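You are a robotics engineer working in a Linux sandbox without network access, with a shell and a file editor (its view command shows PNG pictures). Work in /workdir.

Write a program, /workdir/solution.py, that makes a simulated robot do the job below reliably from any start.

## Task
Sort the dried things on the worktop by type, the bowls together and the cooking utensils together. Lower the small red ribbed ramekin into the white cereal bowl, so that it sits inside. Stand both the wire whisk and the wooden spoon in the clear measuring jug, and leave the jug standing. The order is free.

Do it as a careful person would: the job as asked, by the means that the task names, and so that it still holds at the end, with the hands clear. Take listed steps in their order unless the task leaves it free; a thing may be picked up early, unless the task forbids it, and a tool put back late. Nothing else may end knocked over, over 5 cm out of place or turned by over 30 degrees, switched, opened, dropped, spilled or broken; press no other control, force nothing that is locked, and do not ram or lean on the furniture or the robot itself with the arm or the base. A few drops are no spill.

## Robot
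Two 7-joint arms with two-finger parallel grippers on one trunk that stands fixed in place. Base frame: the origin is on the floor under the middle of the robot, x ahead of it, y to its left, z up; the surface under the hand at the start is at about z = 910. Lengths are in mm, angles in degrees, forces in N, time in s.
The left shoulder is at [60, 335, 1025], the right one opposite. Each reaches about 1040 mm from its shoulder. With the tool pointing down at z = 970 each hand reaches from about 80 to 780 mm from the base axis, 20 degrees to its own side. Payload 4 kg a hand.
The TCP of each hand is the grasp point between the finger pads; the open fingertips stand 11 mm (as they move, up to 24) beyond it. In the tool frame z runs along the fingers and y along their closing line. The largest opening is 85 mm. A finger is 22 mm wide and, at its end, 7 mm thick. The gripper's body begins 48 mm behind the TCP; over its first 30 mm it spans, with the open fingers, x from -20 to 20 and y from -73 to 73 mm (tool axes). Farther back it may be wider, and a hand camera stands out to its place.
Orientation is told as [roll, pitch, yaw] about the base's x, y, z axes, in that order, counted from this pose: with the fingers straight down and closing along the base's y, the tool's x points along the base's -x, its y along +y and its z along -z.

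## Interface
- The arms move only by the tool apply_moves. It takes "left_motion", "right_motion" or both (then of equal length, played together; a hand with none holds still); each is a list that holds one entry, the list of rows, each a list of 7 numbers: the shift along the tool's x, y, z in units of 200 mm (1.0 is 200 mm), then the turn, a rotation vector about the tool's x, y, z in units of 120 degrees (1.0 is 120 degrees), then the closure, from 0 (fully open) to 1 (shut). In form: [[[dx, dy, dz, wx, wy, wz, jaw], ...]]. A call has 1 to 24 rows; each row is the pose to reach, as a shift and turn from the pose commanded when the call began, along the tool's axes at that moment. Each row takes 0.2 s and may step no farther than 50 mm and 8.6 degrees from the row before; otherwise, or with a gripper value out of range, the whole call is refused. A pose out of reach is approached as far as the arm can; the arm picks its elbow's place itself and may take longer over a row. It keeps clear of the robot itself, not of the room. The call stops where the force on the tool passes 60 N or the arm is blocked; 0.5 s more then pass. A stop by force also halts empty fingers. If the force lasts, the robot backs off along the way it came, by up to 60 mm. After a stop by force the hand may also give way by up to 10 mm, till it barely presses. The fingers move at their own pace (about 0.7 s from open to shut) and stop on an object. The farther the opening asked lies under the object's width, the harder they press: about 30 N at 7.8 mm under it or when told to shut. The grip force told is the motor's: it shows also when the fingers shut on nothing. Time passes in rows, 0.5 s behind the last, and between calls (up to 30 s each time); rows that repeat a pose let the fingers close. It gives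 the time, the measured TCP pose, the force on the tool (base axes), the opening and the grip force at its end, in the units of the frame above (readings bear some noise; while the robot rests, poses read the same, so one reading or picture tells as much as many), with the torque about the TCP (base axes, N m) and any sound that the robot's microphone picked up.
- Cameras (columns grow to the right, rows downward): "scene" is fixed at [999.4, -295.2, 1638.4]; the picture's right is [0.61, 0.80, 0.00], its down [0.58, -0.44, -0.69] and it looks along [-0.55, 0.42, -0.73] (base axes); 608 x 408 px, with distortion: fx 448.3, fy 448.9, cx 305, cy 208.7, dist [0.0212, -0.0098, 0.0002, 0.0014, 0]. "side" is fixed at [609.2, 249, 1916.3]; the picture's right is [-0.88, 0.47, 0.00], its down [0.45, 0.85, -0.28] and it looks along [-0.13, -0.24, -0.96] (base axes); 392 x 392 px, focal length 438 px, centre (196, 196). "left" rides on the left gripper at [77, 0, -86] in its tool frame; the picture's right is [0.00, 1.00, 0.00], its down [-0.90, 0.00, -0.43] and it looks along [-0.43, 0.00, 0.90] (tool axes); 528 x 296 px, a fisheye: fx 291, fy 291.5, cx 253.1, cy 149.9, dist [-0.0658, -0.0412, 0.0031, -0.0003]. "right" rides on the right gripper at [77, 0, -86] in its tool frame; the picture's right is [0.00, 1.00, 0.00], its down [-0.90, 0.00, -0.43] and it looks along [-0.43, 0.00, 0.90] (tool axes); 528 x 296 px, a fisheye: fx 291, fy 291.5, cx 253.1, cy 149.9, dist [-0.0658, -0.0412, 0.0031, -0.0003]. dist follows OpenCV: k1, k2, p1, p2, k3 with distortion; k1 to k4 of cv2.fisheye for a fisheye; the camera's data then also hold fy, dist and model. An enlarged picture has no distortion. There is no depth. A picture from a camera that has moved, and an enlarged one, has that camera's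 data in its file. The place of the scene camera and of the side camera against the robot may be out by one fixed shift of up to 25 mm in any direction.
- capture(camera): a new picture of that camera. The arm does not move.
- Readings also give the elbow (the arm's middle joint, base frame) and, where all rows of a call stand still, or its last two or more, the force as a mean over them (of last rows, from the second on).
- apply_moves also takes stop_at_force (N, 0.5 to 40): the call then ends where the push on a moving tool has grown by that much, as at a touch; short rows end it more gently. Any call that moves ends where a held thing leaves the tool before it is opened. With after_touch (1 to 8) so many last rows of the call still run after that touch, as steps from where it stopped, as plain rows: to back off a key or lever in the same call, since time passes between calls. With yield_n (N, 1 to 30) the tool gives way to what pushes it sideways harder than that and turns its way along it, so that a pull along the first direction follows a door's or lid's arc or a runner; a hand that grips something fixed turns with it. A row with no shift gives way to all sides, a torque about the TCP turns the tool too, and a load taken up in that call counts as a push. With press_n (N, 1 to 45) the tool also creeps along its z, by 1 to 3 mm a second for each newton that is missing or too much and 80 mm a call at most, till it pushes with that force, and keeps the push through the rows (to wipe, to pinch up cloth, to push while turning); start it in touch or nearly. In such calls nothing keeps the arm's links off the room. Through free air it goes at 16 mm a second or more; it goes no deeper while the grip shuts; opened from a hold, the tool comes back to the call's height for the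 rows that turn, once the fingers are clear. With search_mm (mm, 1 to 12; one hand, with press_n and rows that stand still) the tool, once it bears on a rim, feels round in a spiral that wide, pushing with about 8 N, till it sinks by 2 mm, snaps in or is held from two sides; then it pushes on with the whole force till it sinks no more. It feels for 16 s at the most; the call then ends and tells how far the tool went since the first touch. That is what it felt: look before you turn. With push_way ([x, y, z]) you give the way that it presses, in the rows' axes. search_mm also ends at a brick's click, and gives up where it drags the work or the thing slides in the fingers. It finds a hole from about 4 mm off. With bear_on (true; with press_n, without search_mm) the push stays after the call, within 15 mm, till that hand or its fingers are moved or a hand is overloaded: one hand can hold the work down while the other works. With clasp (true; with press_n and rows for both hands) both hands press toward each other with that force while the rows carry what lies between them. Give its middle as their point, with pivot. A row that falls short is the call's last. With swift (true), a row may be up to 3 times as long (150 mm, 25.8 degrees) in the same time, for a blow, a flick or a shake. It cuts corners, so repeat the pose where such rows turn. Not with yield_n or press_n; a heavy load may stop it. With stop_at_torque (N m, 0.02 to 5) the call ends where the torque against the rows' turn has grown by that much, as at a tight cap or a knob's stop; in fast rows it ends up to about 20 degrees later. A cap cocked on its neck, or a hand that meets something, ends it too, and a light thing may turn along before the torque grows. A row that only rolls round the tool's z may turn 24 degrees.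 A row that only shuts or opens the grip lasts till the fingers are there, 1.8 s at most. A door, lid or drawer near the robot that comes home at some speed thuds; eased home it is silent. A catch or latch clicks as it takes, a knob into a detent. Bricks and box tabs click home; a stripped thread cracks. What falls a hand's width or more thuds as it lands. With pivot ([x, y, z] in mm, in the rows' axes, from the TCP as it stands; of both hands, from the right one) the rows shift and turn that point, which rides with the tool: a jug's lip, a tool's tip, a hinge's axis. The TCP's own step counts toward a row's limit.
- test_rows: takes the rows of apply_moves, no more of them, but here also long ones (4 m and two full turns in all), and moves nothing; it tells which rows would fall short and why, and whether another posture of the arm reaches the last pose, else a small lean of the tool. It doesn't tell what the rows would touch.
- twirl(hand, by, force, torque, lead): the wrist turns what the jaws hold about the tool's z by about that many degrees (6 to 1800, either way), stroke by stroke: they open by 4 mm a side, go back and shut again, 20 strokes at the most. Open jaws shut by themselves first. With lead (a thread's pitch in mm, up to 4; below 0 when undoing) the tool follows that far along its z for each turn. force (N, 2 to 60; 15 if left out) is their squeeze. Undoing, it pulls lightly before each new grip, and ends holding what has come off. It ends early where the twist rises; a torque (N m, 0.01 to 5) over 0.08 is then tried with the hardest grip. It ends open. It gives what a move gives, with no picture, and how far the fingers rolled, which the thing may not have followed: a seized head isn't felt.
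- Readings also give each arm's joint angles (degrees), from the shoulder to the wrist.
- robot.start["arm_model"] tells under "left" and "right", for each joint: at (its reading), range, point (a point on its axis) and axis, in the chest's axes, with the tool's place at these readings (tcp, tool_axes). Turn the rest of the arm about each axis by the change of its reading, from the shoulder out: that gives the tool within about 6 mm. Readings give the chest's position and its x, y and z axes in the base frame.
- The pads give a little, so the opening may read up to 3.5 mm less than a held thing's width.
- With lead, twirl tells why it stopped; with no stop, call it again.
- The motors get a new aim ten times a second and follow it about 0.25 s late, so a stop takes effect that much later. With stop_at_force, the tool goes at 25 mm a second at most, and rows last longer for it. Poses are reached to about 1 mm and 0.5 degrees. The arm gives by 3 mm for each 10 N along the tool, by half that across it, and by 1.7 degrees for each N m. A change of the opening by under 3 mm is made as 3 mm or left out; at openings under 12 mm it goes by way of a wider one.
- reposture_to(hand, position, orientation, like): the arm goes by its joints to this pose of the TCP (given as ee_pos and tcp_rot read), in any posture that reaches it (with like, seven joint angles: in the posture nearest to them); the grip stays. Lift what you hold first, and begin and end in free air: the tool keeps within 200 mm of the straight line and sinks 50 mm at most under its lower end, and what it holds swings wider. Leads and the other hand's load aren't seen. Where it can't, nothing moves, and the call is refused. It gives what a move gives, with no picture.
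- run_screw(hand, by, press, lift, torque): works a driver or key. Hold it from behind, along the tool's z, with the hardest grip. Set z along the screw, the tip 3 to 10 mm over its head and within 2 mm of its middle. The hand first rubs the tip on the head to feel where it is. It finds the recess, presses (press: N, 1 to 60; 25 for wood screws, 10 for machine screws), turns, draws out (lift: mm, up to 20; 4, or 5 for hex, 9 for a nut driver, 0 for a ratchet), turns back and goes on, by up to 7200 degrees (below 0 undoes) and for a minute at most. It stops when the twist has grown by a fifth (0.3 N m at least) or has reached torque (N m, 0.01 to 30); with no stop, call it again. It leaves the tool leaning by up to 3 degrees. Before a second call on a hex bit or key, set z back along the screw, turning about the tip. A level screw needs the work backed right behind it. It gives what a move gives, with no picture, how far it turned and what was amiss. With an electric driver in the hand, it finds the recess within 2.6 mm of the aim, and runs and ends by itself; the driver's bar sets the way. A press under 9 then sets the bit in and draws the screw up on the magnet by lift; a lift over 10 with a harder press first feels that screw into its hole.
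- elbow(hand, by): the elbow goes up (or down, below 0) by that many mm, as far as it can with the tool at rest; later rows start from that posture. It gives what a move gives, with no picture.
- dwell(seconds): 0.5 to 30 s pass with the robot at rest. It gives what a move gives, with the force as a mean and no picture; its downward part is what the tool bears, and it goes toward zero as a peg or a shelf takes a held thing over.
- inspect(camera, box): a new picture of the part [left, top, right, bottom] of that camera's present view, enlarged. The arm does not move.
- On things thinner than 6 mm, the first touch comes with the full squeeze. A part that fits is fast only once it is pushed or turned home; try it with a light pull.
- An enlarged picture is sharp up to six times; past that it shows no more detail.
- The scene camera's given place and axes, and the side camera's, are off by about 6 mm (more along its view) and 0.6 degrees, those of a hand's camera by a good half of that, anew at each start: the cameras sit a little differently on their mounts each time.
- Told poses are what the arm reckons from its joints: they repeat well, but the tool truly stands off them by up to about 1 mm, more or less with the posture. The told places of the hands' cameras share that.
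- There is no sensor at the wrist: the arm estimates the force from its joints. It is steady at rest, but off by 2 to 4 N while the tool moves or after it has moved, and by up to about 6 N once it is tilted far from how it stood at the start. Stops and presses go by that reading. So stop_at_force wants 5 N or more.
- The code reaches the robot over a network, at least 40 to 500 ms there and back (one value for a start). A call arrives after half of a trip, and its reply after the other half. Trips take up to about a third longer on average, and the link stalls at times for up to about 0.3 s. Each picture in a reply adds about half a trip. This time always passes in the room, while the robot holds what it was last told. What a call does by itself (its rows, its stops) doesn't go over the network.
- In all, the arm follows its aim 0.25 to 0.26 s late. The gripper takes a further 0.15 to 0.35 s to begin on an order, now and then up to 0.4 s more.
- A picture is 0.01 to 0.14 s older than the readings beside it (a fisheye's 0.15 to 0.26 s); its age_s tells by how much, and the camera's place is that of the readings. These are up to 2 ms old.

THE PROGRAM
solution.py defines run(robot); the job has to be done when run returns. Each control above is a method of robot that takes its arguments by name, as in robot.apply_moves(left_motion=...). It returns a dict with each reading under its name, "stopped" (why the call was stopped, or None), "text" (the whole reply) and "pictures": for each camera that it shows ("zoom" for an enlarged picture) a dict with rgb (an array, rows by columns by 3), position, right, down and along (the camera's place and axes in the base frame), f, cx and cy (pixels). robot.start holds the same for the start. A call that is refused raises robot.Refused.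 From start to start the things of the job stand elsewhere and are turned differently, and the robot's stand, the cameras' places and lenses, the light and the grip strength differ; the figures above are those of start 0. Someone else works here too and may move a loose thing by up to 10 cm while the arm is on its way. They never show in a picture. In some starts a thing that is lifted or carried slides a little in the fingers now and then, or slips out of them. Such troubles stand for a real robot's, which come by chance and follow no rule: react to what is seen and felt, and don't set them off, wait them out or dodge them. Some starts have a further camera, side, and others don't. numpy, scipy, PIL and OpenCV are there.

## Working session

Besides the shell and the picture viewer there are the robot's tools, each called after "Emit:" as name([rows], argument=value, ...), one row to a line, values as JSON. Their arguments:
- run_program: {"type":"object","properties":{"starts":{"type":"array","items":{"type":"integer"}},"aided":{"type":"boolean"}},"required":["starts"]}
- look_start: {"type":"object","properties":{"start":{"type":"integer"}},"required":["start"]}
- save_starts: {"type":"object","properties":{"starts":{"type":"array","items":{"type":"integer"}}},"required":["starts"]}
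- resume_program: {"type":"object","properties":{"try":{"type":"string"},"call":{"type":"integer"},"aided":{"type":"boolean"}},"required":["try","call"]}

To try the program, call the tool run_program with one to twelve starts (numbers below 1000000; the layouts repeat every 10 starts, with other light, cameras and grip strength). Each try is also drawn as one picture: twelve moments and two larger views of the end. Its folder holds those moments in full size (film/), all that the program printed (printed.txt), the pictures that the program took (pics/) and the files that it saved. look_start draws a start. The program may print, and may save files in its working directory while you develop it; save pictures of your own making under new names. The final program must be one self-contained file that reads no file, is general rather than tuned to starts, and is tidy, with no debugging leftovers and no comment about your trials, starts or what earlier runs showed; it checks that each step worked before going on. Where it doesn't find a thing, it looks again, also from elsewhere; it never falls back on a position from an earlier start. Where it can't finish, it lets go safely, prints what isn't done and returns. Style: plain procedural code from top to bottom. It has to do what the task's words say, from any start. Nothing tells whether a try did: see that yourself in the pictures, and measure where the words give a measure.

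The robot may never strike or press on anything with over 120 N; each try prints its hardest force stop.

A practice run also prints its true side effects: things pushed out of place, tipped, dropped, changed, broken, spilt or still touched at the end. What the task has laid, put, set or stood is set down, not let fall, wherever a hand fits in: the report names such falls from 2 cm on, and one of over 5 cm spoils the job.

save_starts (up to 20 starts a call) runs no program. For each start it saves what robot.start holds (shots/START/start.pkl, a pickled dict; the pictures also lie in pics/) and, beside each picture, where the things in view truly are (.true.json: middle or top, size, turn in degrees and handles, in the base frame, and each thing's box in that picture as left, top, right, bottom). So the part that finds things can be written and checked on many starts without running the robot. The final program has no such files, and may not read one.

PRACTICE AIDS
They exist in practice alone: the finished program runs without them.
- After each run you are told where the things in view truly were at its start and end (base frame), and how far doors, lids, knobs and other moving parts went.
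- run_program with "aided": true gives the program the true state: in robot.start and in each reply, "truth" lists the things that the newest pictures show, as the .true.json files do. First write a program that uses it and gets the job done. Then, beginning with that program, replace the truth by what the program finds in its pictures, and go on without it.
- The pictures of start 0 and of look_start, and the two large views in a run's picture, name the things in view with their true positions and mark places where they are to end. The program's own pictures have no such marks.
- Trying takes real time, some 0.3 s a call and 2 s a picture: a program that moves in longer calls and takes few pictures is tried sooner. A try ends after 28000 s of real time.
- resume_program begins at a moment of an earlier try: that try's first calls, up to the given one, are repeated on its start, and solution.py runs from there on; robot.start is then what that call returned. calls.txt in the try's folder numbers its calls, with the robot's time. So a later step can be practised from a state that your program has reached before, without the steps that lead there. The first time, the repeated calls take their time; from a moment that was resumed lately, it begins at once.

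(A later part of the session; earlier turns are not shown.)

```bash
cd /workdir; cut -c1-260 runs/003_start0/printed.txt | head -82
```

```text
   TRUE ramekin [486.0, 213.0, 933.0] -26.0 0 [910.0, 956.0] None
   TRUE cereal bowl [747.0, 211.0, 944.0] -73.0 0 [910.0, 978.0] None
tilt 20 az 0.0
left at [ 485.2  255.5 1074.2] err [-0.2 -0.3 -0.1] 0.4 [6.8, 3.0, -2.7, 101.8, -0.4, 55.1, 0.6] elbow [82.0, 333.0, 1445.0] op 40.0 F [1.6, -2.0, 0.4] t 6.0 []
   TRUE ramekin [486.0, 213.0, 933.0] -26.0 0 [910.0, 956.0] None
left at [ 485.2  255.8 1004.3] err [-0.2  0.   0. ] 0.5 [7.0, 6.7, -3.0, 111.2, 0.6, 42.1, 0.4] elbow [109.0, 329.2, 1443.3] op 40.0 F [0.0, -2.1, 1.2] t 7.2 []
   TRUE ramekin [486.0, 213.0, 933.0] -26.0 0 [910.0, 956.0] None
left at [ 485.   255.7 1004.2] err [-0.4 -0.1 -0.1] 0.3 [7.3, 6.7, -2.9, 111.3, 0.9, 42.1, -0.5] elbow [109.0, 329.2, 1443.3] op 40.0 F [0.5, -1.8, 0.8] t 8.1 []
left at [485.9 255.9 962. ] err [ 0.5  0.1 -0.3] 0.4 [6.7, 10.1, -3.0, 116.3, -0.1, 33.5, 0.6] elbow [133.0, 326.9, 1438.9] op 40.0 F [-0.8, -2.9, 1.1] t 10.4 []
left opening 7.6 force 29.7 [-0.4, -2.9, 1.7]
left at [ 484.7  255.6 1054.7] err [-0.7 -0.2  0.4] 0.6 [7.0, 3.8, -3.1, 104.5, 0.6, 51.8, 0.3] elbow [87.8, 331.9, 1445.0] op 7.2 F [-0.2, -3.7, -1.3] t 13.3 []
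   TRUE ramekin [483.0, 215.0, 1023.0] -29.0 3 [998.0, 1049.0] None
left at [ 746.9  254.7 1053.9] err [ 0.5  0.9 -0.4] 0.2 [5.0, 40.1, -0.9, 50.3, -1.1, 69.7, 4.6] elbow [329.9, 311.9, 1347.1] op 7.2 F [-1.5, -2.5, -1.5] t 15.3 []
   TRUE ramekin [745.0, 214.0, 1022.0] -28.0 3 [997.0, 1047.0] None
   TRUE cereal bowl [747.0, 211.0, 944.0] -73.0 0 [910.0, 978.0] None
left at [ 749.3  251.3 1004.6] err [ 0.4 -0.4  0.7] 0.1 [5.2, 41.2, -1.0, 57.3, -1.0, 61.5, 4.5] elbow [336.1, 309.8, 1341.9] op 7.2 F [-0.5, -1.7, -1.3] t 16.9 []
left stopped stopped in row 5 (left hand): the force on the tool changed by as much as was asked; the commanded pose now lies on the row's line, as far along as the tool got [748.9 252.3 979.4] [-1.1, -3.2, 0.1] t 19.1
   TRUE ramekin [748.0, 211.0, 949.0] -28.0 2 [924.0, 973.0] None
left opening 16.4 force 0.0 [-0.4, -2.6, 1.1]
left at [ 748.4  250.4 1138.4] err [-0.6 -0.5 -1.1] 0.1 [5.5, 43.4, -0.6, 28.2, -1.3, 88.5, 4.1] elbow [347.8, 308.1, 1330.1] op 16.4 F [0.1, -1.1, -0.6] t 22.9 []
   TRUE ramekin [748.0, 211.0, 949.0] -29.0 2 [924.0, 973.0] None
   TRUE cereal bowl [747.0, 211.0, 944.0] -73.0 0 [910.0, 978.0] None
left at [ 330.2  428.3 1249. ] err [ 0.2 -1.7 -1. ] 0.5 [-11.6, -1.4, 8.1, 70.3, 0.5, 110.6, 0.4] elbow [50.0, 333.8, 1445.1] op 85.2 F [2.9, -1.9, -0.8] t 26.6 []
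   TRUE wooden spoon [457.0, 94.0, 918.0] -4.0 0 [910.0, 926.0] [[398.0, 98.0, 916.0]]
right at [ 385.7   98.  1156.8] err [ 0.7 -0.9  1.3] 0.3 [50.0, 34.5, -7.2, 38.4, 4.3, 107.1, 121.4] elbow [216.8, -152.0, 1371.8] op 50.4 F [1.4, 2.7, 2.8] t 29.2 []
   TRUE wooden spoon [457.0, 94.0, 918.0] -4.0 0 [910.0, 926.0] [[398.0, 98.0, 916.0]]
right at [384.3  99.9 980. ] err [-0.7  1.  -0.5] 0.3 [49.1, 34.6, -6.9, 70.9, 4.1, 75.0, 120.2] elbow [220.0, -154.0, 1372.2] op 50.4 F [-0.5, 2.2, 2.9] t 31.5 []
   TRUE wooden spoon [457.0, 94.0, 918.0] -4.0 0 [910.0, 926.0] [[398.0, 98.0, 916.0]]
right at [384.2  98.2 979.6] err [-0.8 -0.7 -0.9] 0.3 [49.0, 34.4, -6.9, 71.2, 4.1, 74.9, 120.3] elbow [220.1, -155.0, 1372.0] op 50.4 F [-0.1, 0.9, 1.4] t 32.4 []
right at [386.1  98.9 956.6] err [ 1.1 -0.   1.1] 0.3 [48.7, 35.3, -7.1, 74.2, 4.4, 70.6, 120.1] elbow [224.1, -151.9, 1369.0] op 50.4 F [0.2, 1.9, 1.9] t 33.2 []
right at [384.7  98.7 934.2] err [-0.3 -0.2 -1.3] 0.3 [48.4, 36.4, -7.3, 76.5, 4.4, 67.3, 119.7] elbow [228.8, -146.8, 1363.9] op 50.4 F [0.6, 2.1, 2.9] t 34.6 []
right opening 12.4 force 30.0 [0.6, 2.2, 2.6]
   TRUE wooden spoon [457.0, 93.0, 918.0] -5.0 2 [909.0, 927.0] [[398.0, 98.0, 916.0]]
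   in hand [-222.3   -2.8   18.1] [-1.    -0.014 -0.002]
right at [ 384.7   98.5 1134.5] err [ 0.  -0.3  0. ] 0.1 [49.5, 33.5, -7.6, 44.2, 4.0, 102.4, 120.8] elbow [215.1, -156.9, 1376.0] op 12.4 F [0.3, 1.9, 2.1] t 38.4 []
   TRUE wooden spoon [457.0, 93.0, 1116.0] -5.0 3 [1104.0, 1129.0] [[398.0, 98.0, 1116.0]]
   in hand [-222.4   -1.5   17.7] [-1.    -0.009 -0.004]
right at [ 481.3  -29.4 1170. ] err [0.  0.8 0. ] 0.3 [44.9, 31.5, 23.4, 41.8, -12.4, 108.4, 7.4] elbow [222.1, -177.1, 1382.0] op 12.0 F [-1.3, 2.3, 1.1] t 43.1 []
   TRUE wooden spoon [422.0, -71.0, 1151.0] -144.0 3 [1139.0, 1163.0] [[471.0, -37.0, 1151.0]]
   in hand [-221.7   -4.5   19.4] [-1.    -0.022  0.002]
right at [ 600.6 -102.6 1315.9] err [ 0.3 -0.5 -0.4] 0.4 [-4.9, -0.5, -26.6, 115.1, 3.4, -24.9, -3.0] elbow [52.9, -334.9, 1446.0] op 12.0 F [-2.3, 1.7, 1.2] t 48.2 []
   TRUE wooden spoon [618.0, -96.0, 1243.0] 21.0 92 [1094.0, 1393.0] [[618.0, -96.0, 1303.0]]
   in hand [-2.22e+02 -1.00e-01  1.78e+01] [-1.    -0.004 -0.004]
   TRUE measuring jug top [737.0, -44.0, 914.0] -86.0 None None None
right at [ 719.2  -52.2 1306.7] err [-0.4 -1.6  0.8] 0.2 [4.6, 17.9, -23.6, 96.4, -9.7, -24.0, 16.2] elbow [187.0, -326.0, 1426.0] op 12.0 F [-1.5, 0.2, 2.2] t 50.3 []
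   TRUE wooden spoon [736.0, -45.0, 1234.0] 19.0 91 [1084.0, 1383.0] [[736.0, -45.0, 1293.0]]
   in hand [-222.8   -0.9   17.5] [-1.    -0.004 -0.003]
   TRUE measuring jug top [737.0, -44.0, 914.0] -86.0 None None None
right at [ 740.6  -41.2 1175.6] err [ 0.2  1.4 -1.1] 0.2 [6.8, 31.3, -23.0, 104.5, -4.8, -44.8, 15.4] elbow [276.0, -310.0, 1386.0] op 12.0 F [-1.8, 0.1, 0.4] t 53.0 []
right stopped stopped in row 6 (right hand): the force on the tool changed by as much as was asked; the commanded pose now lies on the row's line, as far along as the tool got [ 740.7  -43.3 1136. ] [-1.6, -0.3, 3.6] t 55.7
   TRUE wooden spoon [758.0, -36.0, 1063.0] 18.0 92 [914.0, 1213.0] [[758.0, -36.0, 1123.0]]
   in hand [-222.2   -0.8   16.3] [-1.    -0.005 -0.011]
touch at 0.0
right at [ 780.1  -24.4 1138.2] err [-0.8  0.5 -1.1] 0.5 [10.9, 33.6, -18.2, 93.0, -11.5, -24.9, 20.0] elbow [287.9, -291.8, 1376.9] op 12.0 F [-0.4, -2.0, 2.9] t 57.2 []
   TRUE wooden spoon [783.0, -23.0, 1063.0] -156.0 80 [915.0, 1212.0] [[795.0, -18.0, 1122.0]]
right opening 50.0 force 0.1 [-1.7, -0.2, 2.2]
   TRUE wooden spoon [784.0, -23.0, 1061.0] -156.0 80 [912.0, 1210.0] [[795.0, -18.0, 1119.0]]
right at [ 633.3  -88.  1198.3] err [-0.5 -0.4 -1. ] 0.0 [1.3, 10.0, -24.1, 116.2, -6.3, -24.3, 9.7] elbow [131.0, -334.1, 1440.1] op 50.0 F [-0.2, 1.2, 3.4] t 61.4 []
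   TRUE wooden spoon [784.0, -23.0, 1061.0] -156.0 80 [912.0, 1210.0] [[795.0, -18.0, 1119.0]]
   TRUE measuring jug top [737.0, -43.0, 914.0] -88.0 None None None
right at [ 473.7 -157.2 1226.1] err [0.3 0.1 1.1] 0.4 [23.3, 22.0, 1.2, 45.5, -0.2, 112.5, 0.8] elbow [207.0, -273.0, 1415.0] op 50.0 F [1.0, 0.8, 1.5] t 64.9 []
   TRUE whisk [375.0, -59.0, 937.0] 172.0 0 [910.0, 963.0] [[455.0, -69.0, 924.0]]
right at [ 455.2  -68.1 1156.6] err [-0.6  1.  -0.7] 0.2 [30.7, 31.3, 4.6, 44.8, -9.9, 113.7, -37.6] elbow [251.0, -222.8, 1384.0] op 50.0 F [0.2, 0.9, 2.6] t 66.7 []
   TRUE whisk [375.0, -59.0, 937.0] 172.0 0 [910.0, 963.0] [[455.0, -69.0, 924.0]]
right at [455.5 -68.7 983.5] err [-0.3  0.4  1.2] 0.4 [30.6, 32.2, 3.7, 75.4, -9.3, 82.5, -33.4] elbow [255.8, -220.0, 1380.9] op 50.0 F [0.2, 2.2, 2.5] t 68.3 []
   TRUE whisk [375.0, -59.0, 937.0] 172.0 0 [910.0, 963.0] [[455.0, -69.0, 924.0]]
right at [456.3 -68.9 980.9] err [ 0.5  0.2 -1.4] 0.4 [30.5, 32.3, 3.7, 75.6, -9.3, 82.1, -33.3] elbow [257.1, -220.0, 1380.0] op 50.0 F [2.2, 1.2, 0.6] t 69.2 []
right at [454.8 -69.7 957.9] err [-1.  -0.6  0.6] 0.4 [30.8, 33.1, 3.6, 78.6, -8.9, 78.2, -32.7] elbow [259.9, -217.1, 1376.9] op 50.0 F [2.4, 2.1, 2.1] t 70.0 []
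right at [456.5 -68.5 936.9] err [ 0.7  0.6 -0.4] 0.5 [30.9, 34.8, 3.6, 79.7, -9.0, 75.8, -33.0] elbow [268.9, -211.1, 1370.1] op 50.0 F [1.5, 1.3, 2.6] t 71.4 []
right opening 20.4 force 29.9 [1.7, 1.0, 2.9]
   TRUE whisk [375.0, -58.0, 937.0] 171.0 0 [910.0, 963.0] [[454.0, -68.0, 924.0]]
   in hand [-221.7   -3.6   43.3] [-0.991 -0.015  0.134]
right at [ 455.9  -69.6 1137.3] err [-0.6 -1.1  0.3] 0.1 [30.5, 30.7, 3.8, 49.4, -9.0, 109.8, -37.6] elbow [248.2, -225.0, 1386.1] op 20.4 F [1.6, 0.6, 0.1] t 75.2 []
   TRUE whisk [374.0, -59.0, 1137.0] 171.0 0 [1110.0, 1164.0] [[454.0, -69.0, 1124.0]]
   in hand [-221.1   -3.4   43.4] [-0.991 -0.013  0.134]
right at [ 521.7  -94.6 1170.2] err [0.4 0.4 0.2] 0.3 [26.4, 31.0, -1.3, 41.6, 0.8, 107.1, 0.2] elbow [256.1, -239.0, 1386.1] op 20.4 F [-0.4, 1.0, 0.0] t 77.4 []
   TRUE whisk [451.0, -132.0, 1152.0] -153.0 12 [1095.0, 1209.0] [[522.0, -94.0, 1157.0]]
   in hand [-223.1    2.5   25.9] [-0.998  0.013  0.057]
right at [ 605.3  -99.  1318.4] err [-0.2  1.2 -0.6] 0.4 [41.2, -3.0, 18.3, 108.4, 3.8, -7.7, -2.2] elbow [49.0, -348.1, 1445.0] op 20.4 F [-1.1, 2.2, 1.0] t 80.7 []
   TRUE whisk [613.0, -99.0, 1237.0] 23.0 94 [1091.0, 1383.0] [[618.0, -95.0, 1318.0]]
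   in hand [-222.2    4.    26.9] [-0.998  0.012  0.061]
   TRUE measuring jug top [737.0, -43.0, 914.0] -88.0 None None None
```

View /workdir/runs/003_start0/film.png

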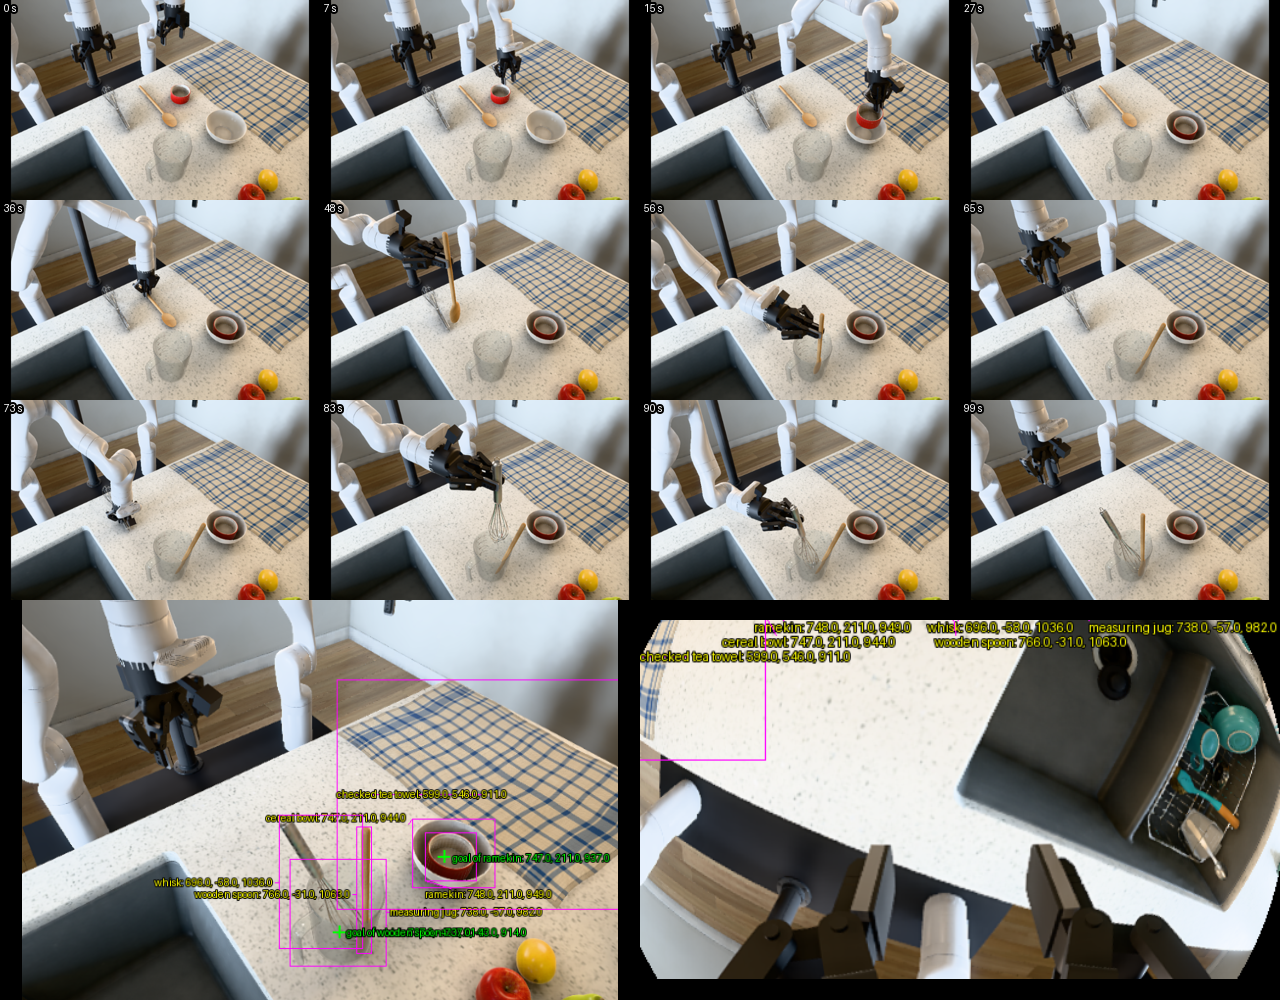

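Emit:
run_program(starts=[1,2,3,4,5,6,7,8,9,10,11,12], aided=true)

```text
start 1: the program ran to its end; ended at 144 s after 85 calls; force stops 0; side effects: none; picture: runs/004_start1/film.png
truly, at the start (base frame, mm): ramekin middle [338.0, 134.0, 933.0], turned 62.0 degrees; cereal bowl middle [682.0, 82.0, 944.0], turned 149.0 degrees; whisk middle [430.0, -187.0, 937.0], turned 0.0 degrees; measuring jug top [756.0, -149.0, 914.0], turned -44.0 degrees; wooden spoon middle [440.0, -67.0, 918.0], turned 0.0 degrees
truly, at the end (base frame, mm): ramekin middle [683.0, 83.0, 949.0], turned 61.0 degrees; cereal bowl middle [682.0, 82.0, 944.0], turned 149.0 degrees; whisk middle [714.0, -163.0, 1037.0], turned 20.0 degrees; measuring jug top [756.0, -148.0, 914.0], turned -45.0 degrees; wooden spoon middle [755.0, -148.0, 1057.0], turned 12.0 degrees; measuring jug middle [767.0, -159.0, 982.0], turned -45.0 degrees; checked tea towel middle [599.0, 496.0, 911.0], its own corners [[264.0, 730.0, 911.0], [268.0, 267.0, 912.0], [930.0, 259.0, 911.0], [925.0, 721.0, 911.0]], 100% lying open; soap pump middle [866.0, -284.0, 1000.0], slid to -0.0 (shut 0.0, open 13.0)
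truly, parts that move: top left unit drawer slides from 0 (shut) to 555 (open) mm: 0 at the start, 0 to 0 on the way, 0 at the end; soap pump slides from 0 (shut) to 13 (open) mm: -0 at the start, -0 to -0 on the way, -0 at the end; crockery cupboard door turns from 0 (shut) to 108 (open) degrees: 0 at the start, 0 to 0 on the way, 0 at the end
t [ 617.  -186.2 1317.3] err [ 0.6 -0.5 -0.3] 0.4 [36.7, -5.6, 20.6, 110.7, -13.0, -7.6, 14.8] elbow [32.1, -357.9, 1443.9] op 20.3 F [4.4, 1.1, -3.0] t 115.4 []
   TRUE whisk [626.0, -185.0, 1235.0] 17.0 95 [1089.0, 1382.0] [[631.0, -184.0, 1316.0]]
   in hand [-2.226e+02  1.000e-01  3.170e+01] [-0.997 -0.006  0.079]
   TRUE measuring jug top [756.0, -148.0, 914.0] -45.0 None None None
right at [ 742.  -150.7 1308.6] err [ 0.  -0.4  0.2] 0.2 [38.9, 14.4, 31.6, 96.0, 27.7, -16.5, -33.2] elbow [147.9, -266.9, 1432.0] op 20.3 F [2.8, -1.7, -3.5] t 118.4 []
   TRUE whisk [757.0, -149.0, 1227.0] 16.0 99 [1080.0, 1374.0] [[756.0, -148.0, 1308.0]]
   in hand [-222.6    2.6   33.6] [-0.996  0.007  0.087]
   TRUE measuring jug top [756.0, -148.0, 914.0] -45.0 None None None
right at [ 731.8 -151.7 1178.5] err [-0.5  1.6 -0.2] 0.3 [41.2, 23.9, 36.0, 111.8, 13.5, -39.4, -24.2] elbow [195.0, -221.2, 1407.8] op 20.3 F [3.4, -0.7, -2.3] t 121.9 []
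right stopped stopped in row 6 (right hand): the force on the tool changed by as much as was asked; the commanded pose now lies on the row's line, as far along as the tool got [ 732.2 -153.2 1138.3] [1.6, 0.0, -3.3] t 125.0
   TRUE whisk [745.0, -150.0, 1057.0] 21.0 98 [910.0, 1205.0] [[746.0, -150.0, 1138.0]]
   in hand [-222.6    1.7   29.7] [-0.998  0.006  0.07 ]
touch at 0.017068617390577856
right at [ 691.7 -165.  1135.2] err [ 0.2 -0.1 -0.1] 0.6 [39.0, 34.1, 34.6, 125.7, 3.8, -73.1, -20.4] elbow [250.0, -185.1, 1371.0] op 20.3 F [2.7, -1.0, -4.0] t 128.2 []
   TRUE whisk [720.0, -157.0, 1059.0] 17.0 110 [914.0, 1205.0] [[705.0, -161.0, 1139.0]]
right opening 50.0 force 0.1 [2.6, -0.7, -3.5]
   TRUE whisk [714.0, -163.0, 1037.0] 20.0 123 [900.0, 1174.0] [[682.0, -174.0, 1111.0]]
right at [ 547.2 -204.4 1190.6] err [10.1  1.9 -5.1] 0.2 [-46.4, 36.3, -85.1, 145.0, -14.1, -77.9, 42.5] elbow [219.9, -514.1, 1367.7] op 50.0 F [4.7, 0.6, -5.2] t 137.3 []
   TRUE whisk [714.0, -163.0, 1037.0] 20.0 123 [900.0, 1174.0] [[682.0, -174.0, 1111.0]]
   TRUE measuring jug top [756.0, -148.0, 914.0] -45.0 None None None
right at [ 494.9 -218.  1223.5] err [ 0.3  0.2 -1.5] 0.3 [-11.5, 31.7, -66.6, 44.7, -147.1, -117.2, 160.2] elbow [269.9, -381.9, 1386.1] op 50.0 F [1.1, 3.0, -2.7] t 143.4 []
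   TRUE wooden spoon [755.0, -148.0, 1057.0] 12.0 108 [912.0, 1202.0] [[738.0, -152.0, 1114.0]]
   TRUE whisk [714.0, -163.0, 1037.0] 20.0 123 [900.0, 1174.0] [[682.0, -174.0, 1111.0]]
   TRUE ramekin [683.0, 83.0, 949.0] 61.0 3 [923.0, 975.0] None

start 2: the program ran to its end; ended at 103 s after 85 calls; force stops 0; side effects: none; picture: runs/004_start2/film.png
truly, at the start (base frame, mm): ramekin middle [400.0, 201.0, 933.0], turned -91.0 degrees; cereal bowl middle [861.0, 158.0, 944.0], turned 168.0 degrees; whisk middle [537.0, -82.0, 937.0], turned -172.0 degrees; measuring jug top [807.0, -126.0, 914.0], turned 49.0 degrees; wooden spoon middle [399.0, 51.0, 918.0], turned 170.0 degrees
truly, at the end (base frame, mm): ramekin middle [861.0, 158.0, 949.0], turned -44.0 degrees; cereal bowl middle [861.0, 158.0, 944.0], turned 168.0 degrees; whisk middle [765.0, -145.0, 1037.0], turned 23.0 degrees; measuring jug top [807.0, -126.0, 914.0], turned 49.0 degrees; wooden spoon middle [806.0, -126.0, 1057.0], turned 14.0 degrees; measuring jug middle [817.0, -115.0, 982.0], turned 49.0 degrees; checked tea towel middle [599.0, 496.0, 911.0], its own corners [[264.0, 730.0, 911.0], [268.0, 267.0, 912.0], [930.0, 259.0, 911.0], [925.0, 721.0, 911.0]], 100% lying open; soap pump middle [866.0, -284.0, 1000.0], slid to -0.0 (shut 0.0, open 13.0)
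truly, parts that move: top left unit drawer slides from 0 (shut) to 555 (open) mm: 0 at the start, 0 to 0 on the way, 0 at the end; soap pump slides from 0 (shut) to 13 (open) mm: -0 at the start, -0 to -0 on the way, -0 at the end
 in hand [-221.2    3.2   23.4] [-0.999  0.012  0.047]
right at [ 669.3 -164.4 1317.5] err [0.2 0.3 0.2] 0.4 [10.2, 3.2, -4.8, 103.0, 3.6, -8.8, -2.8] elbow [84.0, -331.1, 1445.1] op 20.3 F [3.8, -0.6, -2.5] t 86.4 []
   TRUE whisk [677.0, -165.0, 1237.0] 16.0 94 [1091.0, 1383.0] [[683.0, -162.0, 1318.0]]
   in hand [-221.5    3.3   24.4] [-0.999  0.008  0.048]
   TRUE measuring jug top [807.0, -126.0, 914.0] 49.0 None None None
right at [ 793.  -129.  1306.9] err [-0.4 -0.6  0.5] 0.4 [13.3, 21.2, -2.4, 86.6, 0.2, -15.0, -0.2] elbow [209.1, -300.0, 1416.8] op 20.3 F [3.2, 0.9, -0.4] t 87.7 []
   TRUE whisk [806.0, -126.0, 1227.0] 24.0 99 [1080.0, 1375.0] [[806.0, -126.0, 1308.0]]
   in hand [-222.     4.2   24. ] [-0.999  0.016  0.048]
   TRUE measuring jug top [807.0, -126.0, 914.0] 49.0 None None None
right at [ 784.6 -132.3 1176.6] err [ 0.2 -0.6 -0.3] 0.1 [11.6, 28.8, -4.6, 101.4, -0.2, -37.4, 1.4] elbow [259.2, -293.9, 1394.1] op 20.3 F [2.6, 0.4, -1.6] t 89.5 []
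right stopped stopped in row 6 (right hand): the force on the tool changed by as much as was asked; the commanded pose now lies on the row's line, as far along as the tool got [ 785.  -132.  1136.6] [3.4, 0.1, -1.3] t 92.3
   TRUE whisk [798.0, -129.0, 1057.0] 24.0 99 [910.0, 1204.0] [[798.0, -129.0, 1138.0]]
   in hand [-221.8    3.5   22.6] [-0.999  0.013  0.042]
touch at 0.0
right at [ 743.3 -142.9 1133.8] err [-0.4  0.2 -0.2] 0.4 [11.6, 36.5, -4.5, 114.4, 1.0, -69.1, 1.5] elbow [306.0, -285.1, 1363.0] op 20.3 F [5.1, 1.1, -1.9] t 93.9 []
   TRUE whisk [770.0, -136.0, 1058.0] 20.0 109 [913.0, 1204.0] [[756.0, -140.0, 1138.0]]
right opening 49.9 force 0.0 [4.6, 1.1, -1.1]
   TRUE whisk [765.0, -145.0, 1037.0] 23.0 123 [900.0, 1173.0] [[734.0, -158.0, 1110.0]]
right at [ 589.1 -186.4 1193.2] err [-0.2  0.2 -1. ] 0.1 [9.5, 14.8, -5.7, 139.6, 1.0, -72.7, 0.3] elbow [167.2, -317.8, 1432.1] op 49.9 F [4.2, -0.5, -2.0] t 98.1 []
   TRUE whisk [765.0, -145.0, 1037.0] 23.0 123 [900.0, 1173.0] [[734.0, -158.0, 1110.0]]
   TRUE measuring jug top [807.0, -126.0, 914.0] 49.0 None None None
right at [ 492.8 -213.2 1225.9] err [-0.6  0.6  0.9] 0.4 [27.5, 22.2, 25.2, 46.4, -10.2, 112.9, 7.3] elbow [205.8, -260.9, 1413.0] op 49.9 F [0.2, -0.1, 0.9] t 102.4 []
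   TRUE wooden spoon [806.0, -126.0, 1057.0] 14.0 109 [912.0, 1201.0] [[788.0, -131.0, 1113.0]]
   TRUE whisk [765.0, -145.0, 1037.0] 23.0 123 [900.0, 1173.0] [[734.0, -158.0, 1110.0]]
   TRUE ramekin [861.0, 158.0, 949.0] -44.0 1 [925.0, 973.0] None

start 3: the program ran to its end; ended at 117 s after 85 calls; force stops 0; side effects: none; picture: runs/004_start3/film.png
truly, at the start (base frame, mm): ramekin middle [579.0, 174.0, 933.0], turned -47.0 degrees; cereal bowl middle [831.0, 196.0, 944.0], turned 161.0 degrees; whisk middle [447.0, -58.0, 937.0], turned -13.0 degrees; measuring jug top [762.0, -107.0, 914.0], turned 50.0 degrees; wooden spoon middle [386.0, 45.0, 918.0], turned -178.0 degrees; measuring jug middle [771.0, -96.0, 982.0], turned 50.0 degrees
truly, at the end (base frame, mm): ramekin middle [831.0, 197.0, 949.0], turned -74.0 degrees; cereal bowl middle [831.0, 196.0, 944.0], turned 161.0 degrees; whisk middle [723.0, -129.0, 1037.0], turned 26.0 degrees; measuring jug top [764.0, -109.0, 914.0], turned 53.0 degrees; wooden spoon middle [765.0, -108.0, 1057.0], turned 21.0 degrees; measuring jug middle [773.0, -98.0, 982.0], turned 53.0 degrees; soap pump middle [866.0, -234.0, 1000.0], slid to -0.0 (shut 0.0, open 13.0); checked tea towel middle [599.0, 546.0, 911.0], its own corners [[264.0, 780.0, 911.0], [268.0, 317.0, 912.0], [930.0, 309.0, 911.0], [925.0, 771.0, 911.0]], 100% lying open
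truly, parts that move: top left unit drawer slides from 0 (shut) to 555 (open) mm: 0 at the start, 0 to 0 on the way, 0 at the end; soap pump slides from 0 (shut) to 13 (open) mm: -0 at the start, -0 to -0 on the way, -0 at the end; tap spout turns from 0 (shut) to 60 (open) degrees: 0 at the start, 0 to 0 on the way, 0 at the end; crockery cupboard door turns from 0 (shut) to 108 (open) degrees: 0 at the start, 0 to 0 on the way, 0 at the end
 26.2] [-0.998  0.017  0.057]
right at [ 627.4 -152.9 1317.2] err [ 0.5 -0.1 -0.8] 0.2 [19.5, -2.1, 2.9, 107.9, 8.8, -8.1, -8.9] elbow [48.0, -340.0, 1445.0] op 20.5 F [-2.4, 3.8, -1.0] t 99.0 []
   TRUE whisk [634.0, -151.0, 1237.0] 27.0 94 [1091.0, 1384.0] [[640.0, -149.0, 1318.0]]
   in hand [-221.     2.1   25.9] [-0.998  0.009  0.058]
   TRUE measuring jug top [764.0, -109.0, 914.0] 53.0 None None None
right at [ 751.9 -112.9 1306.6] err [ 0.4 -0.1  0.4] 0.4 [23.1, 16.4, 8.3, 92.9, 10.5, -16.0, -12.4] elbow [171.9, -287.9, 1427.9] op 20.5 F [-2.0, 1.0, -2.2] t 100.6 []
   TRUE whisk [765.0, -110.0, 1226.0] 21.0 99 [1079.0, 1373.0] [[765.0, -109.0, 1307.0]]
   in hand [-222.4    3.4   26.4] [-0.998  0.014  0.057]
   TRUE measuring jug top [764.0, -109.0, 914.0] 53.0 None None None
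right at [ 741.4 -115.5 1176.9] err [ 0.   0.4 -0.7] 0.2 [25.1, 24.5, 10.8, 108.6, 4.2, -39.8, -8.4] elbow [221.1, -260.0, 1406.9] op 20.5 F [0.1, 3.6, -1.8] t 103.0 []
right stopped stopped in row 6 (right hand): the force on the tool changed by as much as was asked; the commanded pose now lies on the row's line, as far along as the tool got [ 740.7 -116.2 1136.6] [-0.1, 1.8, 0.9] t 105.8
   TRUE whisk [754.0, -112.0, 1057.0] 26.0 99 [910.0, 1204.0] [[753.0, -112.0, 1138.0]]
   in hand [-221.4    3.9   27.2] [-0.998  0.019  0.064]
touch at 0.017068617390577856
right at [ 701.6 -128.8 1134.1] err [-0.3  0.4 -0.1] 0.5 [23.9, 32.8, 10.0, 121.5, 2.1, -71.2, -7.5] elbow [271.0, -242.1, 1378.0] op 20.5 F [-0.1, 1.7, -0.9] t 107.6 []
   TRUE whisk [728.0, -120.0, 1058.0] 23.0 109 [913.0, 1204.0] [[714.0, -124.0, 1138.0]]
right opening 49.9 force 0.0 [0.1, 1.3, 1.6]
   TRUE whisk [723.0, -129.0, 1037.0] 26.0 123 [900.0, 1173.0] [[692.0, -142.0, 1110.0]]
right at [ 549.9 -177.1 1193.9] err [ 0.3  0.6 -0.7] 0.1 [23.9, 9.4, 9.4, 145.0, 3.5, -71.5, -4.2] elbow [126.1, -306.9, 1439.9] op 50.6 F [-1.4, 2.0, -1.5] t 111.8 []
   TRUE whisk [723.0, -129.0, 1037.0] 26.0 123 [900.0, 1173.0] [[692.0, -142.0, 1110.0]]
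   TRUE measuring jug top [764.0, -109.0, 914.0] 53.0 None None None
right at [ 488.  -196.8 1224.7] err [-0.5  0.7 -0.3] 0.4 [20.2, 21.6, 6.1, 46.3, -2.4, 112.0, 2.1] elbow [208.0, -280.9, 1416.1] op 49.9 F [0.7, 0.5, 1.9] t 116.3 []
   TRUE wooden spoon [765.0, -108.0, 1057.0] 21.0 108 [912.0, 1203.0] [[750.0, -115.0, 1114.0]]
   TRUE whisk [723.0, -129.0, 1037.0] 26.0 123 [900.0, 1173.0] [[692.0, -142.0, 1110.0]]
   TRUE ramekin [831.0, 197.0, 949.0] -74.0 1 [924.0, 973.0] None

start 4: the program ran to its end; ended at 128 s after 88 calls; force stops 1, the hardest at 64 N; side effects: none; picture: runs/004_start4/film.png
truly, at the start (base frame, mm): ramekin middle [498.0, 197.0, 933.0], turned -154.0 degrees; cereal bowl middle [686.0, 112.0, 944.0], turned -156.0 degrees; whisk middle [390.0, -135.0, 937.0], turned -2.0 degrees; measuring jug top [804.0, -110.0, 914.0], turned 178.0 degrees; wooden spoon middle [418.0, 61.0, 918.0], turned -9.0 degrees
truly, at the end (base frame, mm): ramekin middle [687.0, 117.0, 949.0], turned -155.0 degrees; cereal bowl middle [687.0, 116.0, 944.0], turned -155.0 degrees; whisk middle [765.0, -123.0, 1033.0], turned 18.0 degrees; measuring jug top [804.0, -110.0, 914.0], turned 178.0 degrees; wooden spoon middle [388.0, 62.0, 918.0], turned -5.0 degrees; measuring jug middle [789.0, -110.0, 982.0], turned 178.0 degrees; checked tea towel middle [599.0, 496.0, 911.0], its own corners [[264.0, 730.0, 911.0], [268.0, 267.0, 912.0], [930.0, 259.0, 911.0], [925.0, 721.0, 911.0]], 100% lying open; soap pump middle [866.0, -284.0, 1000.0], slid to -0.0 (shut 0.0, open 13.0)
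truly, parts that move: top left unit drawer slides from 0 (shut) to 555 (open) mm: 0 at the start, 0 to 0 on the way, 0 at the end; crockery cupboard door turns from 0 (shut) to 108 (open) degrees: 0 at the start, 0 to 0 on the way, 0 at the end; soap pump slides from 0 (shut) to 13 (open) mm: -0 at the start, -0 to -0 on the way, -0 at the end
2   48.5] [-0.988 -0.01   0.156]
right at [ 666.4 -150.  1318.1] err [-0.5  1.1  0.4] 0.2 [22.7, 3.0, 7.0, 102.6, 7.2, -7.7, -6.4] elbow [83.1, -326.1, 1444.8] op 19.9 F [-3.7, 1.7, 0.7] t 111.2 []
   TRUE whisk [683.0, -150.0, 1238.0] 13.0 100 [1091.0, 1385.0] [[681.0, -149.0, 1319.0]]
   in hand [-218.4    3.6   49.4] [-0.987  0.001  0.158]
   TRUE measuring jug top [804.0, -110.0, 914.0] 178.0 None None None
right at [ 790.7 -113.3 1308.1] err [ 1.3 -2.3  0.7] 0.3 [15.8, 20.6, -0.5, 80.8, 11.2, -2.6, -11.2] elbow [204.0, -295.0, 1419.0] op 19.9 F [-4.0, 0.5, 0.2] t 112.7 []
   TRUE whisk [804.0, -108.0, 1227.0] 21.0 99 [1080.0, 1375.0] [[804.0, -109.0, 1308.0]]
   in hand [-219.1   -1.9   49.3] [-0.987 -0.007  0.158]
   TRUE measuring jug top [804.0, -110.0, 914.0] 178.0 None None None
right at [ 780.3 -117.8 1178. ] err [-0.8 -0.6 -0.2] 0.2 [23.4, 26.1, 10.6, 98.4, 7.9, -25.6, -10.8] elbow [233.2, -261.0, 1402.1] op 19.9 F [-2.8, -0.2, 1.2] t 114.8 []
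right stopped stopped in row 6 (right hand): the force on the tool changed by as much as was asked; the commanded pose now lies on the row's line, as far along as the tool got [ 780.5 -117.2 1137.8] [-4.4, 0.3, 1.0] t 117.6
   TRUE whisk [794.0, -114.0, 1057.0] 14.0 99 [910.0, 1204.0] [[794.0, -112.0, 1138.0]]
   in hand [-218.8    1.    48.7] [-0.988  0.01   0.154]
touch at 0.06825106800727099
right at [ 741.6 -130.9 1133.8] err [ 1.3 -0.5 -1.1] 0.5 [23.1, 31.9, 10.6, 113.8, 3.5, -57.4, -8.4] elbow [268.1, -247.9, 1380.9] op 19.9 F [-4.5, -0.5, -0.1] t 119.3 []
   TRUE whisk [766.0, -121.0, 1053.0] 21.0 108 [906.0, 1200.0] [[754.0, -126.0, 1133.0]]
right opening 50.4 force 0.0 [-4.7, 0.0, 1.0]
   TRUE whisk [765.0, -123.0, 1033.0] 18.0 126 [899.0, 1168.0] [[729.0, -131.0, 1105.0]]
right at [ 587.5 -176.8 1193.6] err [ 0.3  0.  -1. ] 0.1 [23.5, 8.0, 9.9, 137.1, 4.3, -56.9, -4.6] elbow [116.9, -311.0, 1440.9] op 50.4 F [-3.0, 0.3, 2.3] t 123.4 []
   TRUE whisk [765.0, -123.0, 1033.0] 18.0 126 [899.0, 1168.0] [[729.0, -131.0, 1105.0]]
   TRUE measuring jug top [804.0, -110.0, 914.0] 178.0 None None None
right at [ 490.  -204.3 1225.4] err [-0.7  0.4  0.4] 0.3 [25.8, 21.8, 18.9, 46.4, -7.5, 112.4, 5.9] elbow [204.9, -265.9, 1415.0] op 50.4 F [0.0, 0.3, 1.1] t 127.6 []
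   TRUE wooden spoon [388.0, 62.0, 918.0] -5.0 13 [905.0, 931.0] [[328.0, 67.0, 916.0]]
   TRUE whisk [765.0, -123.0, 1033.0] 18.0 126 [899.0, 1168.0] [[729.0, -131.0, 1105.0]]
   TRUE ramekin [687.0, 117.0, 949.0] -155.0 2 [924.0, 974.0] None

start 5: the program ran to its end; ended at 95 s after 85 calls; force stops 0; side effects: none; picture: runs/004_start5/film.png
truly, at the start (base frame, mm): ramekin middle [551.0, -20.0, 933.0], turned -34.0 degrees; cereal bowl middle [754.0, 128.0, 944.0], turned -13.0 degrees; whisk middle [430.0, -170.0, 937.0], turned 0.0 degrees; measuring jug top [754.0, -85.0, 914.0], turned -143.0 degrees; wooden spoon middle [377.0, 95.0, 918.0], turned -89.0 degrees
truly, at the end (base frame, mm): ramekin middle [754.0, 128.0, 949.0], turned -46.0 degrees; cereal bowl middle [754.0, 128.0, 944.0], turned -13.0 degrees; whisk middle [716.0, -97.0, 1033.0], turned 22.0 degrees; measuring jug top [754.0, -85.0, 914.0], turned -143.0 degrees; wooden spoon middle [373.0, 158.0, 918.0], turned -88.0 degrees; measuring jug middle [743.0, -94.0, 982.0], turned -143.0 degrees; checked tea towel middle [599.0, 496.0, 911.0], its own corners [[264.0, 730.0, 911.0], [270.0, 267.0, 912.0], [930.0, 259.0, 911.0], [925.0, 721.0, 911.0]], 100% lying open
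truly, parts that move: soap pump slides from 0 (shut) to 13 (open) mm: -0 at the start, -0 to -0 on the way, -0 at the end; spray bottle trigger turns from 0 (shut) to 20 (open) degrees: -0 at the start, -0 to -0 on the way, -0 at the end; top left unit drawer slides from 0 (shut) to 555 (open) mm: 0 at the start, 0 to 0 on the way, 0 at the end
 619.5 -134.  1316.6] err [ 0.2 -0.5 -0.9] 0.2 [-71.3, -8.0, -78.9, 106.7, 56.3, -15.9, -61.7] elbow [28.9, -272.2, 1441.0] op 20.4 F [-4.2, -1.4, -6.8] t 79.0 []
   TRUE whisk [628.0, -131.0, 1236.0] 25.0 96 [1089.0, 1383.0] [[632.0, -129.0, 1317.0]]
   in hand [-221.1    1.7   31.1] [-0.997  0.01   0.08 ]
   TRUE measuring jug top [754.0, -85.0, 914.0] -143.0 None None None
right at [ 742.3  -90.2 1306.1] err [ 0.8 -0.2 -0.8] 0.4 [-117.1, -31.0, -105.9, 90.5, 55.8, -33.3, -82.5] elbow [148.9, -126.0, 1382.1] op 20.4 F [-4.2, -1.8, -6.4] t 80.8 []
   TRUE whisk [755.0, -85.0, 1226.0] 27.0 99 [1079.0, 1374.0] [[755.0, -86.0, 1307.0]]
   in hand [-221.1    0.5   33.1] [-0.996  0.001  0.089]
   TRUE measuring jug top [754.0, -85.0, 914.0] -143.0 None None None
right at [ 732.   -93.4 1177.3] err [ 0.1 -0.7  0.1] 0.4 [-117.9, -43.9, -104.5, 106.3, 31.7, -50.6, -66.0] elbow [187.0, -62.2, 1324.1] op 20.4 F [-3.8, -2.5, -5.3] t 82.8 []
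right stopped stopped in row 6 (right hand): the force on the tool changed by as much as was asked; the commanded pose now lies on the row's line, as far along as the tool got [ 731.5  -92.6 1137.1] [-4.2, -1.9, -4.2] t 85.6
   TRUE whisk [744.0, -88.0, 1057.0] 22.0 98 [910.0, 1205.0] [[744.0, -88.0, 1138.0]]
   in hand [-221.2   -0.4   31.9] [-0.996 -0.001  0.084]
touch at -1.1368683772161603e-13
right at [ 692.7 -107.4 1134.4] err [ 0.4 -0.  -0.1] 0.5 [-118.3, -55.0, -106.2, 120.0, 8.7, -72.4, -57.0] elbow [213.2, -16.9, 1261.0] op 20.4 F [-3.8, -2.1, -5.8] t 87.1 []
   TRUE whisk [719.0, -98.0, 1058.0] 21.0 109 [912.0, 1204.0] [[705.0, -102.0, 1138.0]]
right opening 50.4 force 0.1 [-4.2, -2.2, -5.3]
   TRUE whisk [716.0, -97.0, 1033.0] 22.0 126 [899.0, 1167.0] [[680.0, -108.0, 1105.0]]
right at [ 541.5 -161.  1193.9] err [-0.6  0.1 -0.9] 0.1 [-100.3, -35.7, -85.7, 143.1, 24.8, -78.4, -48.6] elbow [94.0, -82.0, 1363.0] op 50.4 F [-2.7, -1.9, -5.8] t 90.9 []
   TRUE whisk [716.0, -97.0, 1033.0] 22.0 126 [899.0, 1167.0] [[680.0, -108.0, 1105.0]]
   TRUE measuring jug top [754.0, -85.0, 914.0] -143.0 None None None
right at [ 483.9 -183.5 1225.8] err [ 0.5 -1.   0.8] 0.5 [-137.1, -28.8, -117.2, 44.8, 151.0, -117.4, -158.0] elbow [202.1, -178.0, 1391.2] op 50.4 F [-0.4, 1.6, -0.5] t 95.2 []
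   TRUE wooden spoon [373.0, 158.0, 918.0] -88.0 13 [904.0, 933.0] [[370.0, 217.0, 917.0]]
   TRUE whisk [716.0, -97.0, 1033.0] 22.0 126 [899.0, 1167.0] [[680.0, -108.0, 1105.0]]
   TRUE ramekin [754.0, 128.0, 949.0] -46.0 1 [925.0, 973.0] None

start 6: the program ran to its end; ended at 137 s after 85 calls; force stops 0; side effects: none; picture: runs/004_start6/film.png
truly, at the start (base frame, mm): ramekin middle [409.0, -2.0, 933.0], turned 153.0 degrees; cereal bowl middle [638.0, 92.0, 944.0], turned 56.0 degrees; whisk middle [480.0, -219.0, 937.0], turned 0.0 degrees; measuring jug top [886.0, -33.0, 914.0], turned 93.0 degrees; wooden spoon middle [405.0, -149.0, 918.0], turned 1.0 degrees
truly, at the end (base frame, mm): ramekin middle [638.0, 92.0, 949.0], turned 153.0 degrees; cereal bowl middle [638.0, 92.0, 944.0], turned 56.0 degrees; whisk middle [474.0, -222.0, 937.0], turned 0.0 degrees; measuring jug top [896.0, -20.0, 914.0], turned 83.0 degrees; wooden spoon middle [946.0, -13.0, 1061.0], turned -171.0 degrees
truly, parts that move: top left unit drawer slides from 0 (shut) to 555 (open) mm: 0 at the start, 0 to 0 on the way, 0 at the end; crockery cupboard door turns from 0 (shut) to 108 (open) degrees: 0 at the start, 0 to 0 on the way, 0 at the end; soap pump slides from 0 (shut) to 13 (open) mm: -0 at the start, -0 to -0 on the way, -0 at the end
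24.0]]
   in hand [ 42.8  83.5 228.9] [ 0.94   0.333 -0.075]
right at [ 645.1 -123.2 1303.3] err [0.2 0.9 0.5] 0.3 [-19.8, 4.2, -40.7, 105.4, -5.2, -11.0, 7.8] elbow [83.0, -346.0, 1445.0] op 0.0 F [-0.5, -2.2, 1.3] t 99.9 []
   TRUE whisk [474.0, -222.0, 937.0] 0.0 0 [910.0, 963.0] [[394.0, -224.0, 924.0]]
   in hand [-367.4   84.9  -11.7] [0.199 0.344 0.917]
   TRUE measuring jug top [887.0, -32.0, 914.0] 92.0 None None None
right at [ 590.1 -258.2 1028.4] err [-0.1  0.3 -0.8] 0.1 [-10.0, 29.0, -45.2, 85.4, -135.1, -69.7, -22.5] elbow [255.0, -372.0, 1395.1] op 0.0 F [-1.2, 0.7, 1.2] t 109.4 []
   TRUE whisk [474.0, -222.0, 937.0] 0.0 0 [910.0, 963.0] [[394.0, -224.0, 924.0]]
   in hand [-20.9  51.4  80.7] [-0.905 -0.349  0.244]
   TRUE measuring jug top [887.0, -32.0, 914.0] 92.0 None None None
right at [788.5  -1.5 974.2] err [ 0.5  0.2 -0.4] 0.3 [6.4, 57.1, -40.3, 93.3, -26.8, -52.7, 68.5] elbow [409.9, -297.9, 1257.1] op 0.0 F [-0.9, -2.1, 3.0] t 118.5 []
right stopped stopped in row 5 (right hand): the force on the tool changed by as much as was asked; the commanded pose now lies on the row's line, as far along as the tool got [788.   -1.1 942.9] [0.0, -2.0, 2.3] t 121.2
   TRUE whisk [474.0, -222.0, 937.0] 0.0 0 [910.0, 963.0] [[394.0, -224.0, 924.0]]
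   in hand [-115.1  139.2 -214.8] [0.196 0.351 0.915]
touch at 26.752948406126052
right stopped stopped in row 17 (right hand): the arm was blocked (hand on something outside); the commanded pose is now the measured one [814.5 -57.6 931.7] [-1.7, -1.9, 3.6] t 126.2
   TRUE whisk [474.0, -222.0, 937.0] 0.0 0 [910.0, 963.0] [[394.0, -224.0, 924.0]]
right opening 50.0 force 0.1 [1.1, 1.3, 6.9]
   TRUE whisk [474.0, -222.0, 937.0] 0.0 0 [910.0, 963.0] [[394.0, -224.0, 924.0]]
right at [ 664.6 -109.8  990.3] err [-1.1 -0.5 -6.2] 0.6 [-14.8, 46.8, -65.9, 113.6, -55.2, -56.4, 27.8] elbow [349.9, -415.9, 1316.9] op 49.6 F [-0.1, -2.7, 1.2] t 131.8 []
   TRUE whisk [474.0, -222.0, 937.0] 0.0 0 [910.0, 963.0] [[394.0, -224.0, 924.0]]
   TRUE measuring jug top [896.0, -20.0, 914.0] 83.0 None None None
right at [ 482.5 -180.7 1225.1] err [-0.  -0.5  0.1] 0.3 [-6.7, 31.8, -67.6, 44.6, -146.6, -117.4, 159.9] elbow [273.9, -364.0, 1385.9] op 49.6 F [0.2, -0.2, -1.5] t 136.2 []
   TRUE wooden spoon [946.0, -13.0, 1061.0] -171.0 80 [912.0, 1210.0] [[957.0, -11.0, 1119.0]]
   TRUE whisk [474.0, -222.0, 937.0] 0.0 0 [910.0, 963.0] [[394.0, -224.0, 924.0]]
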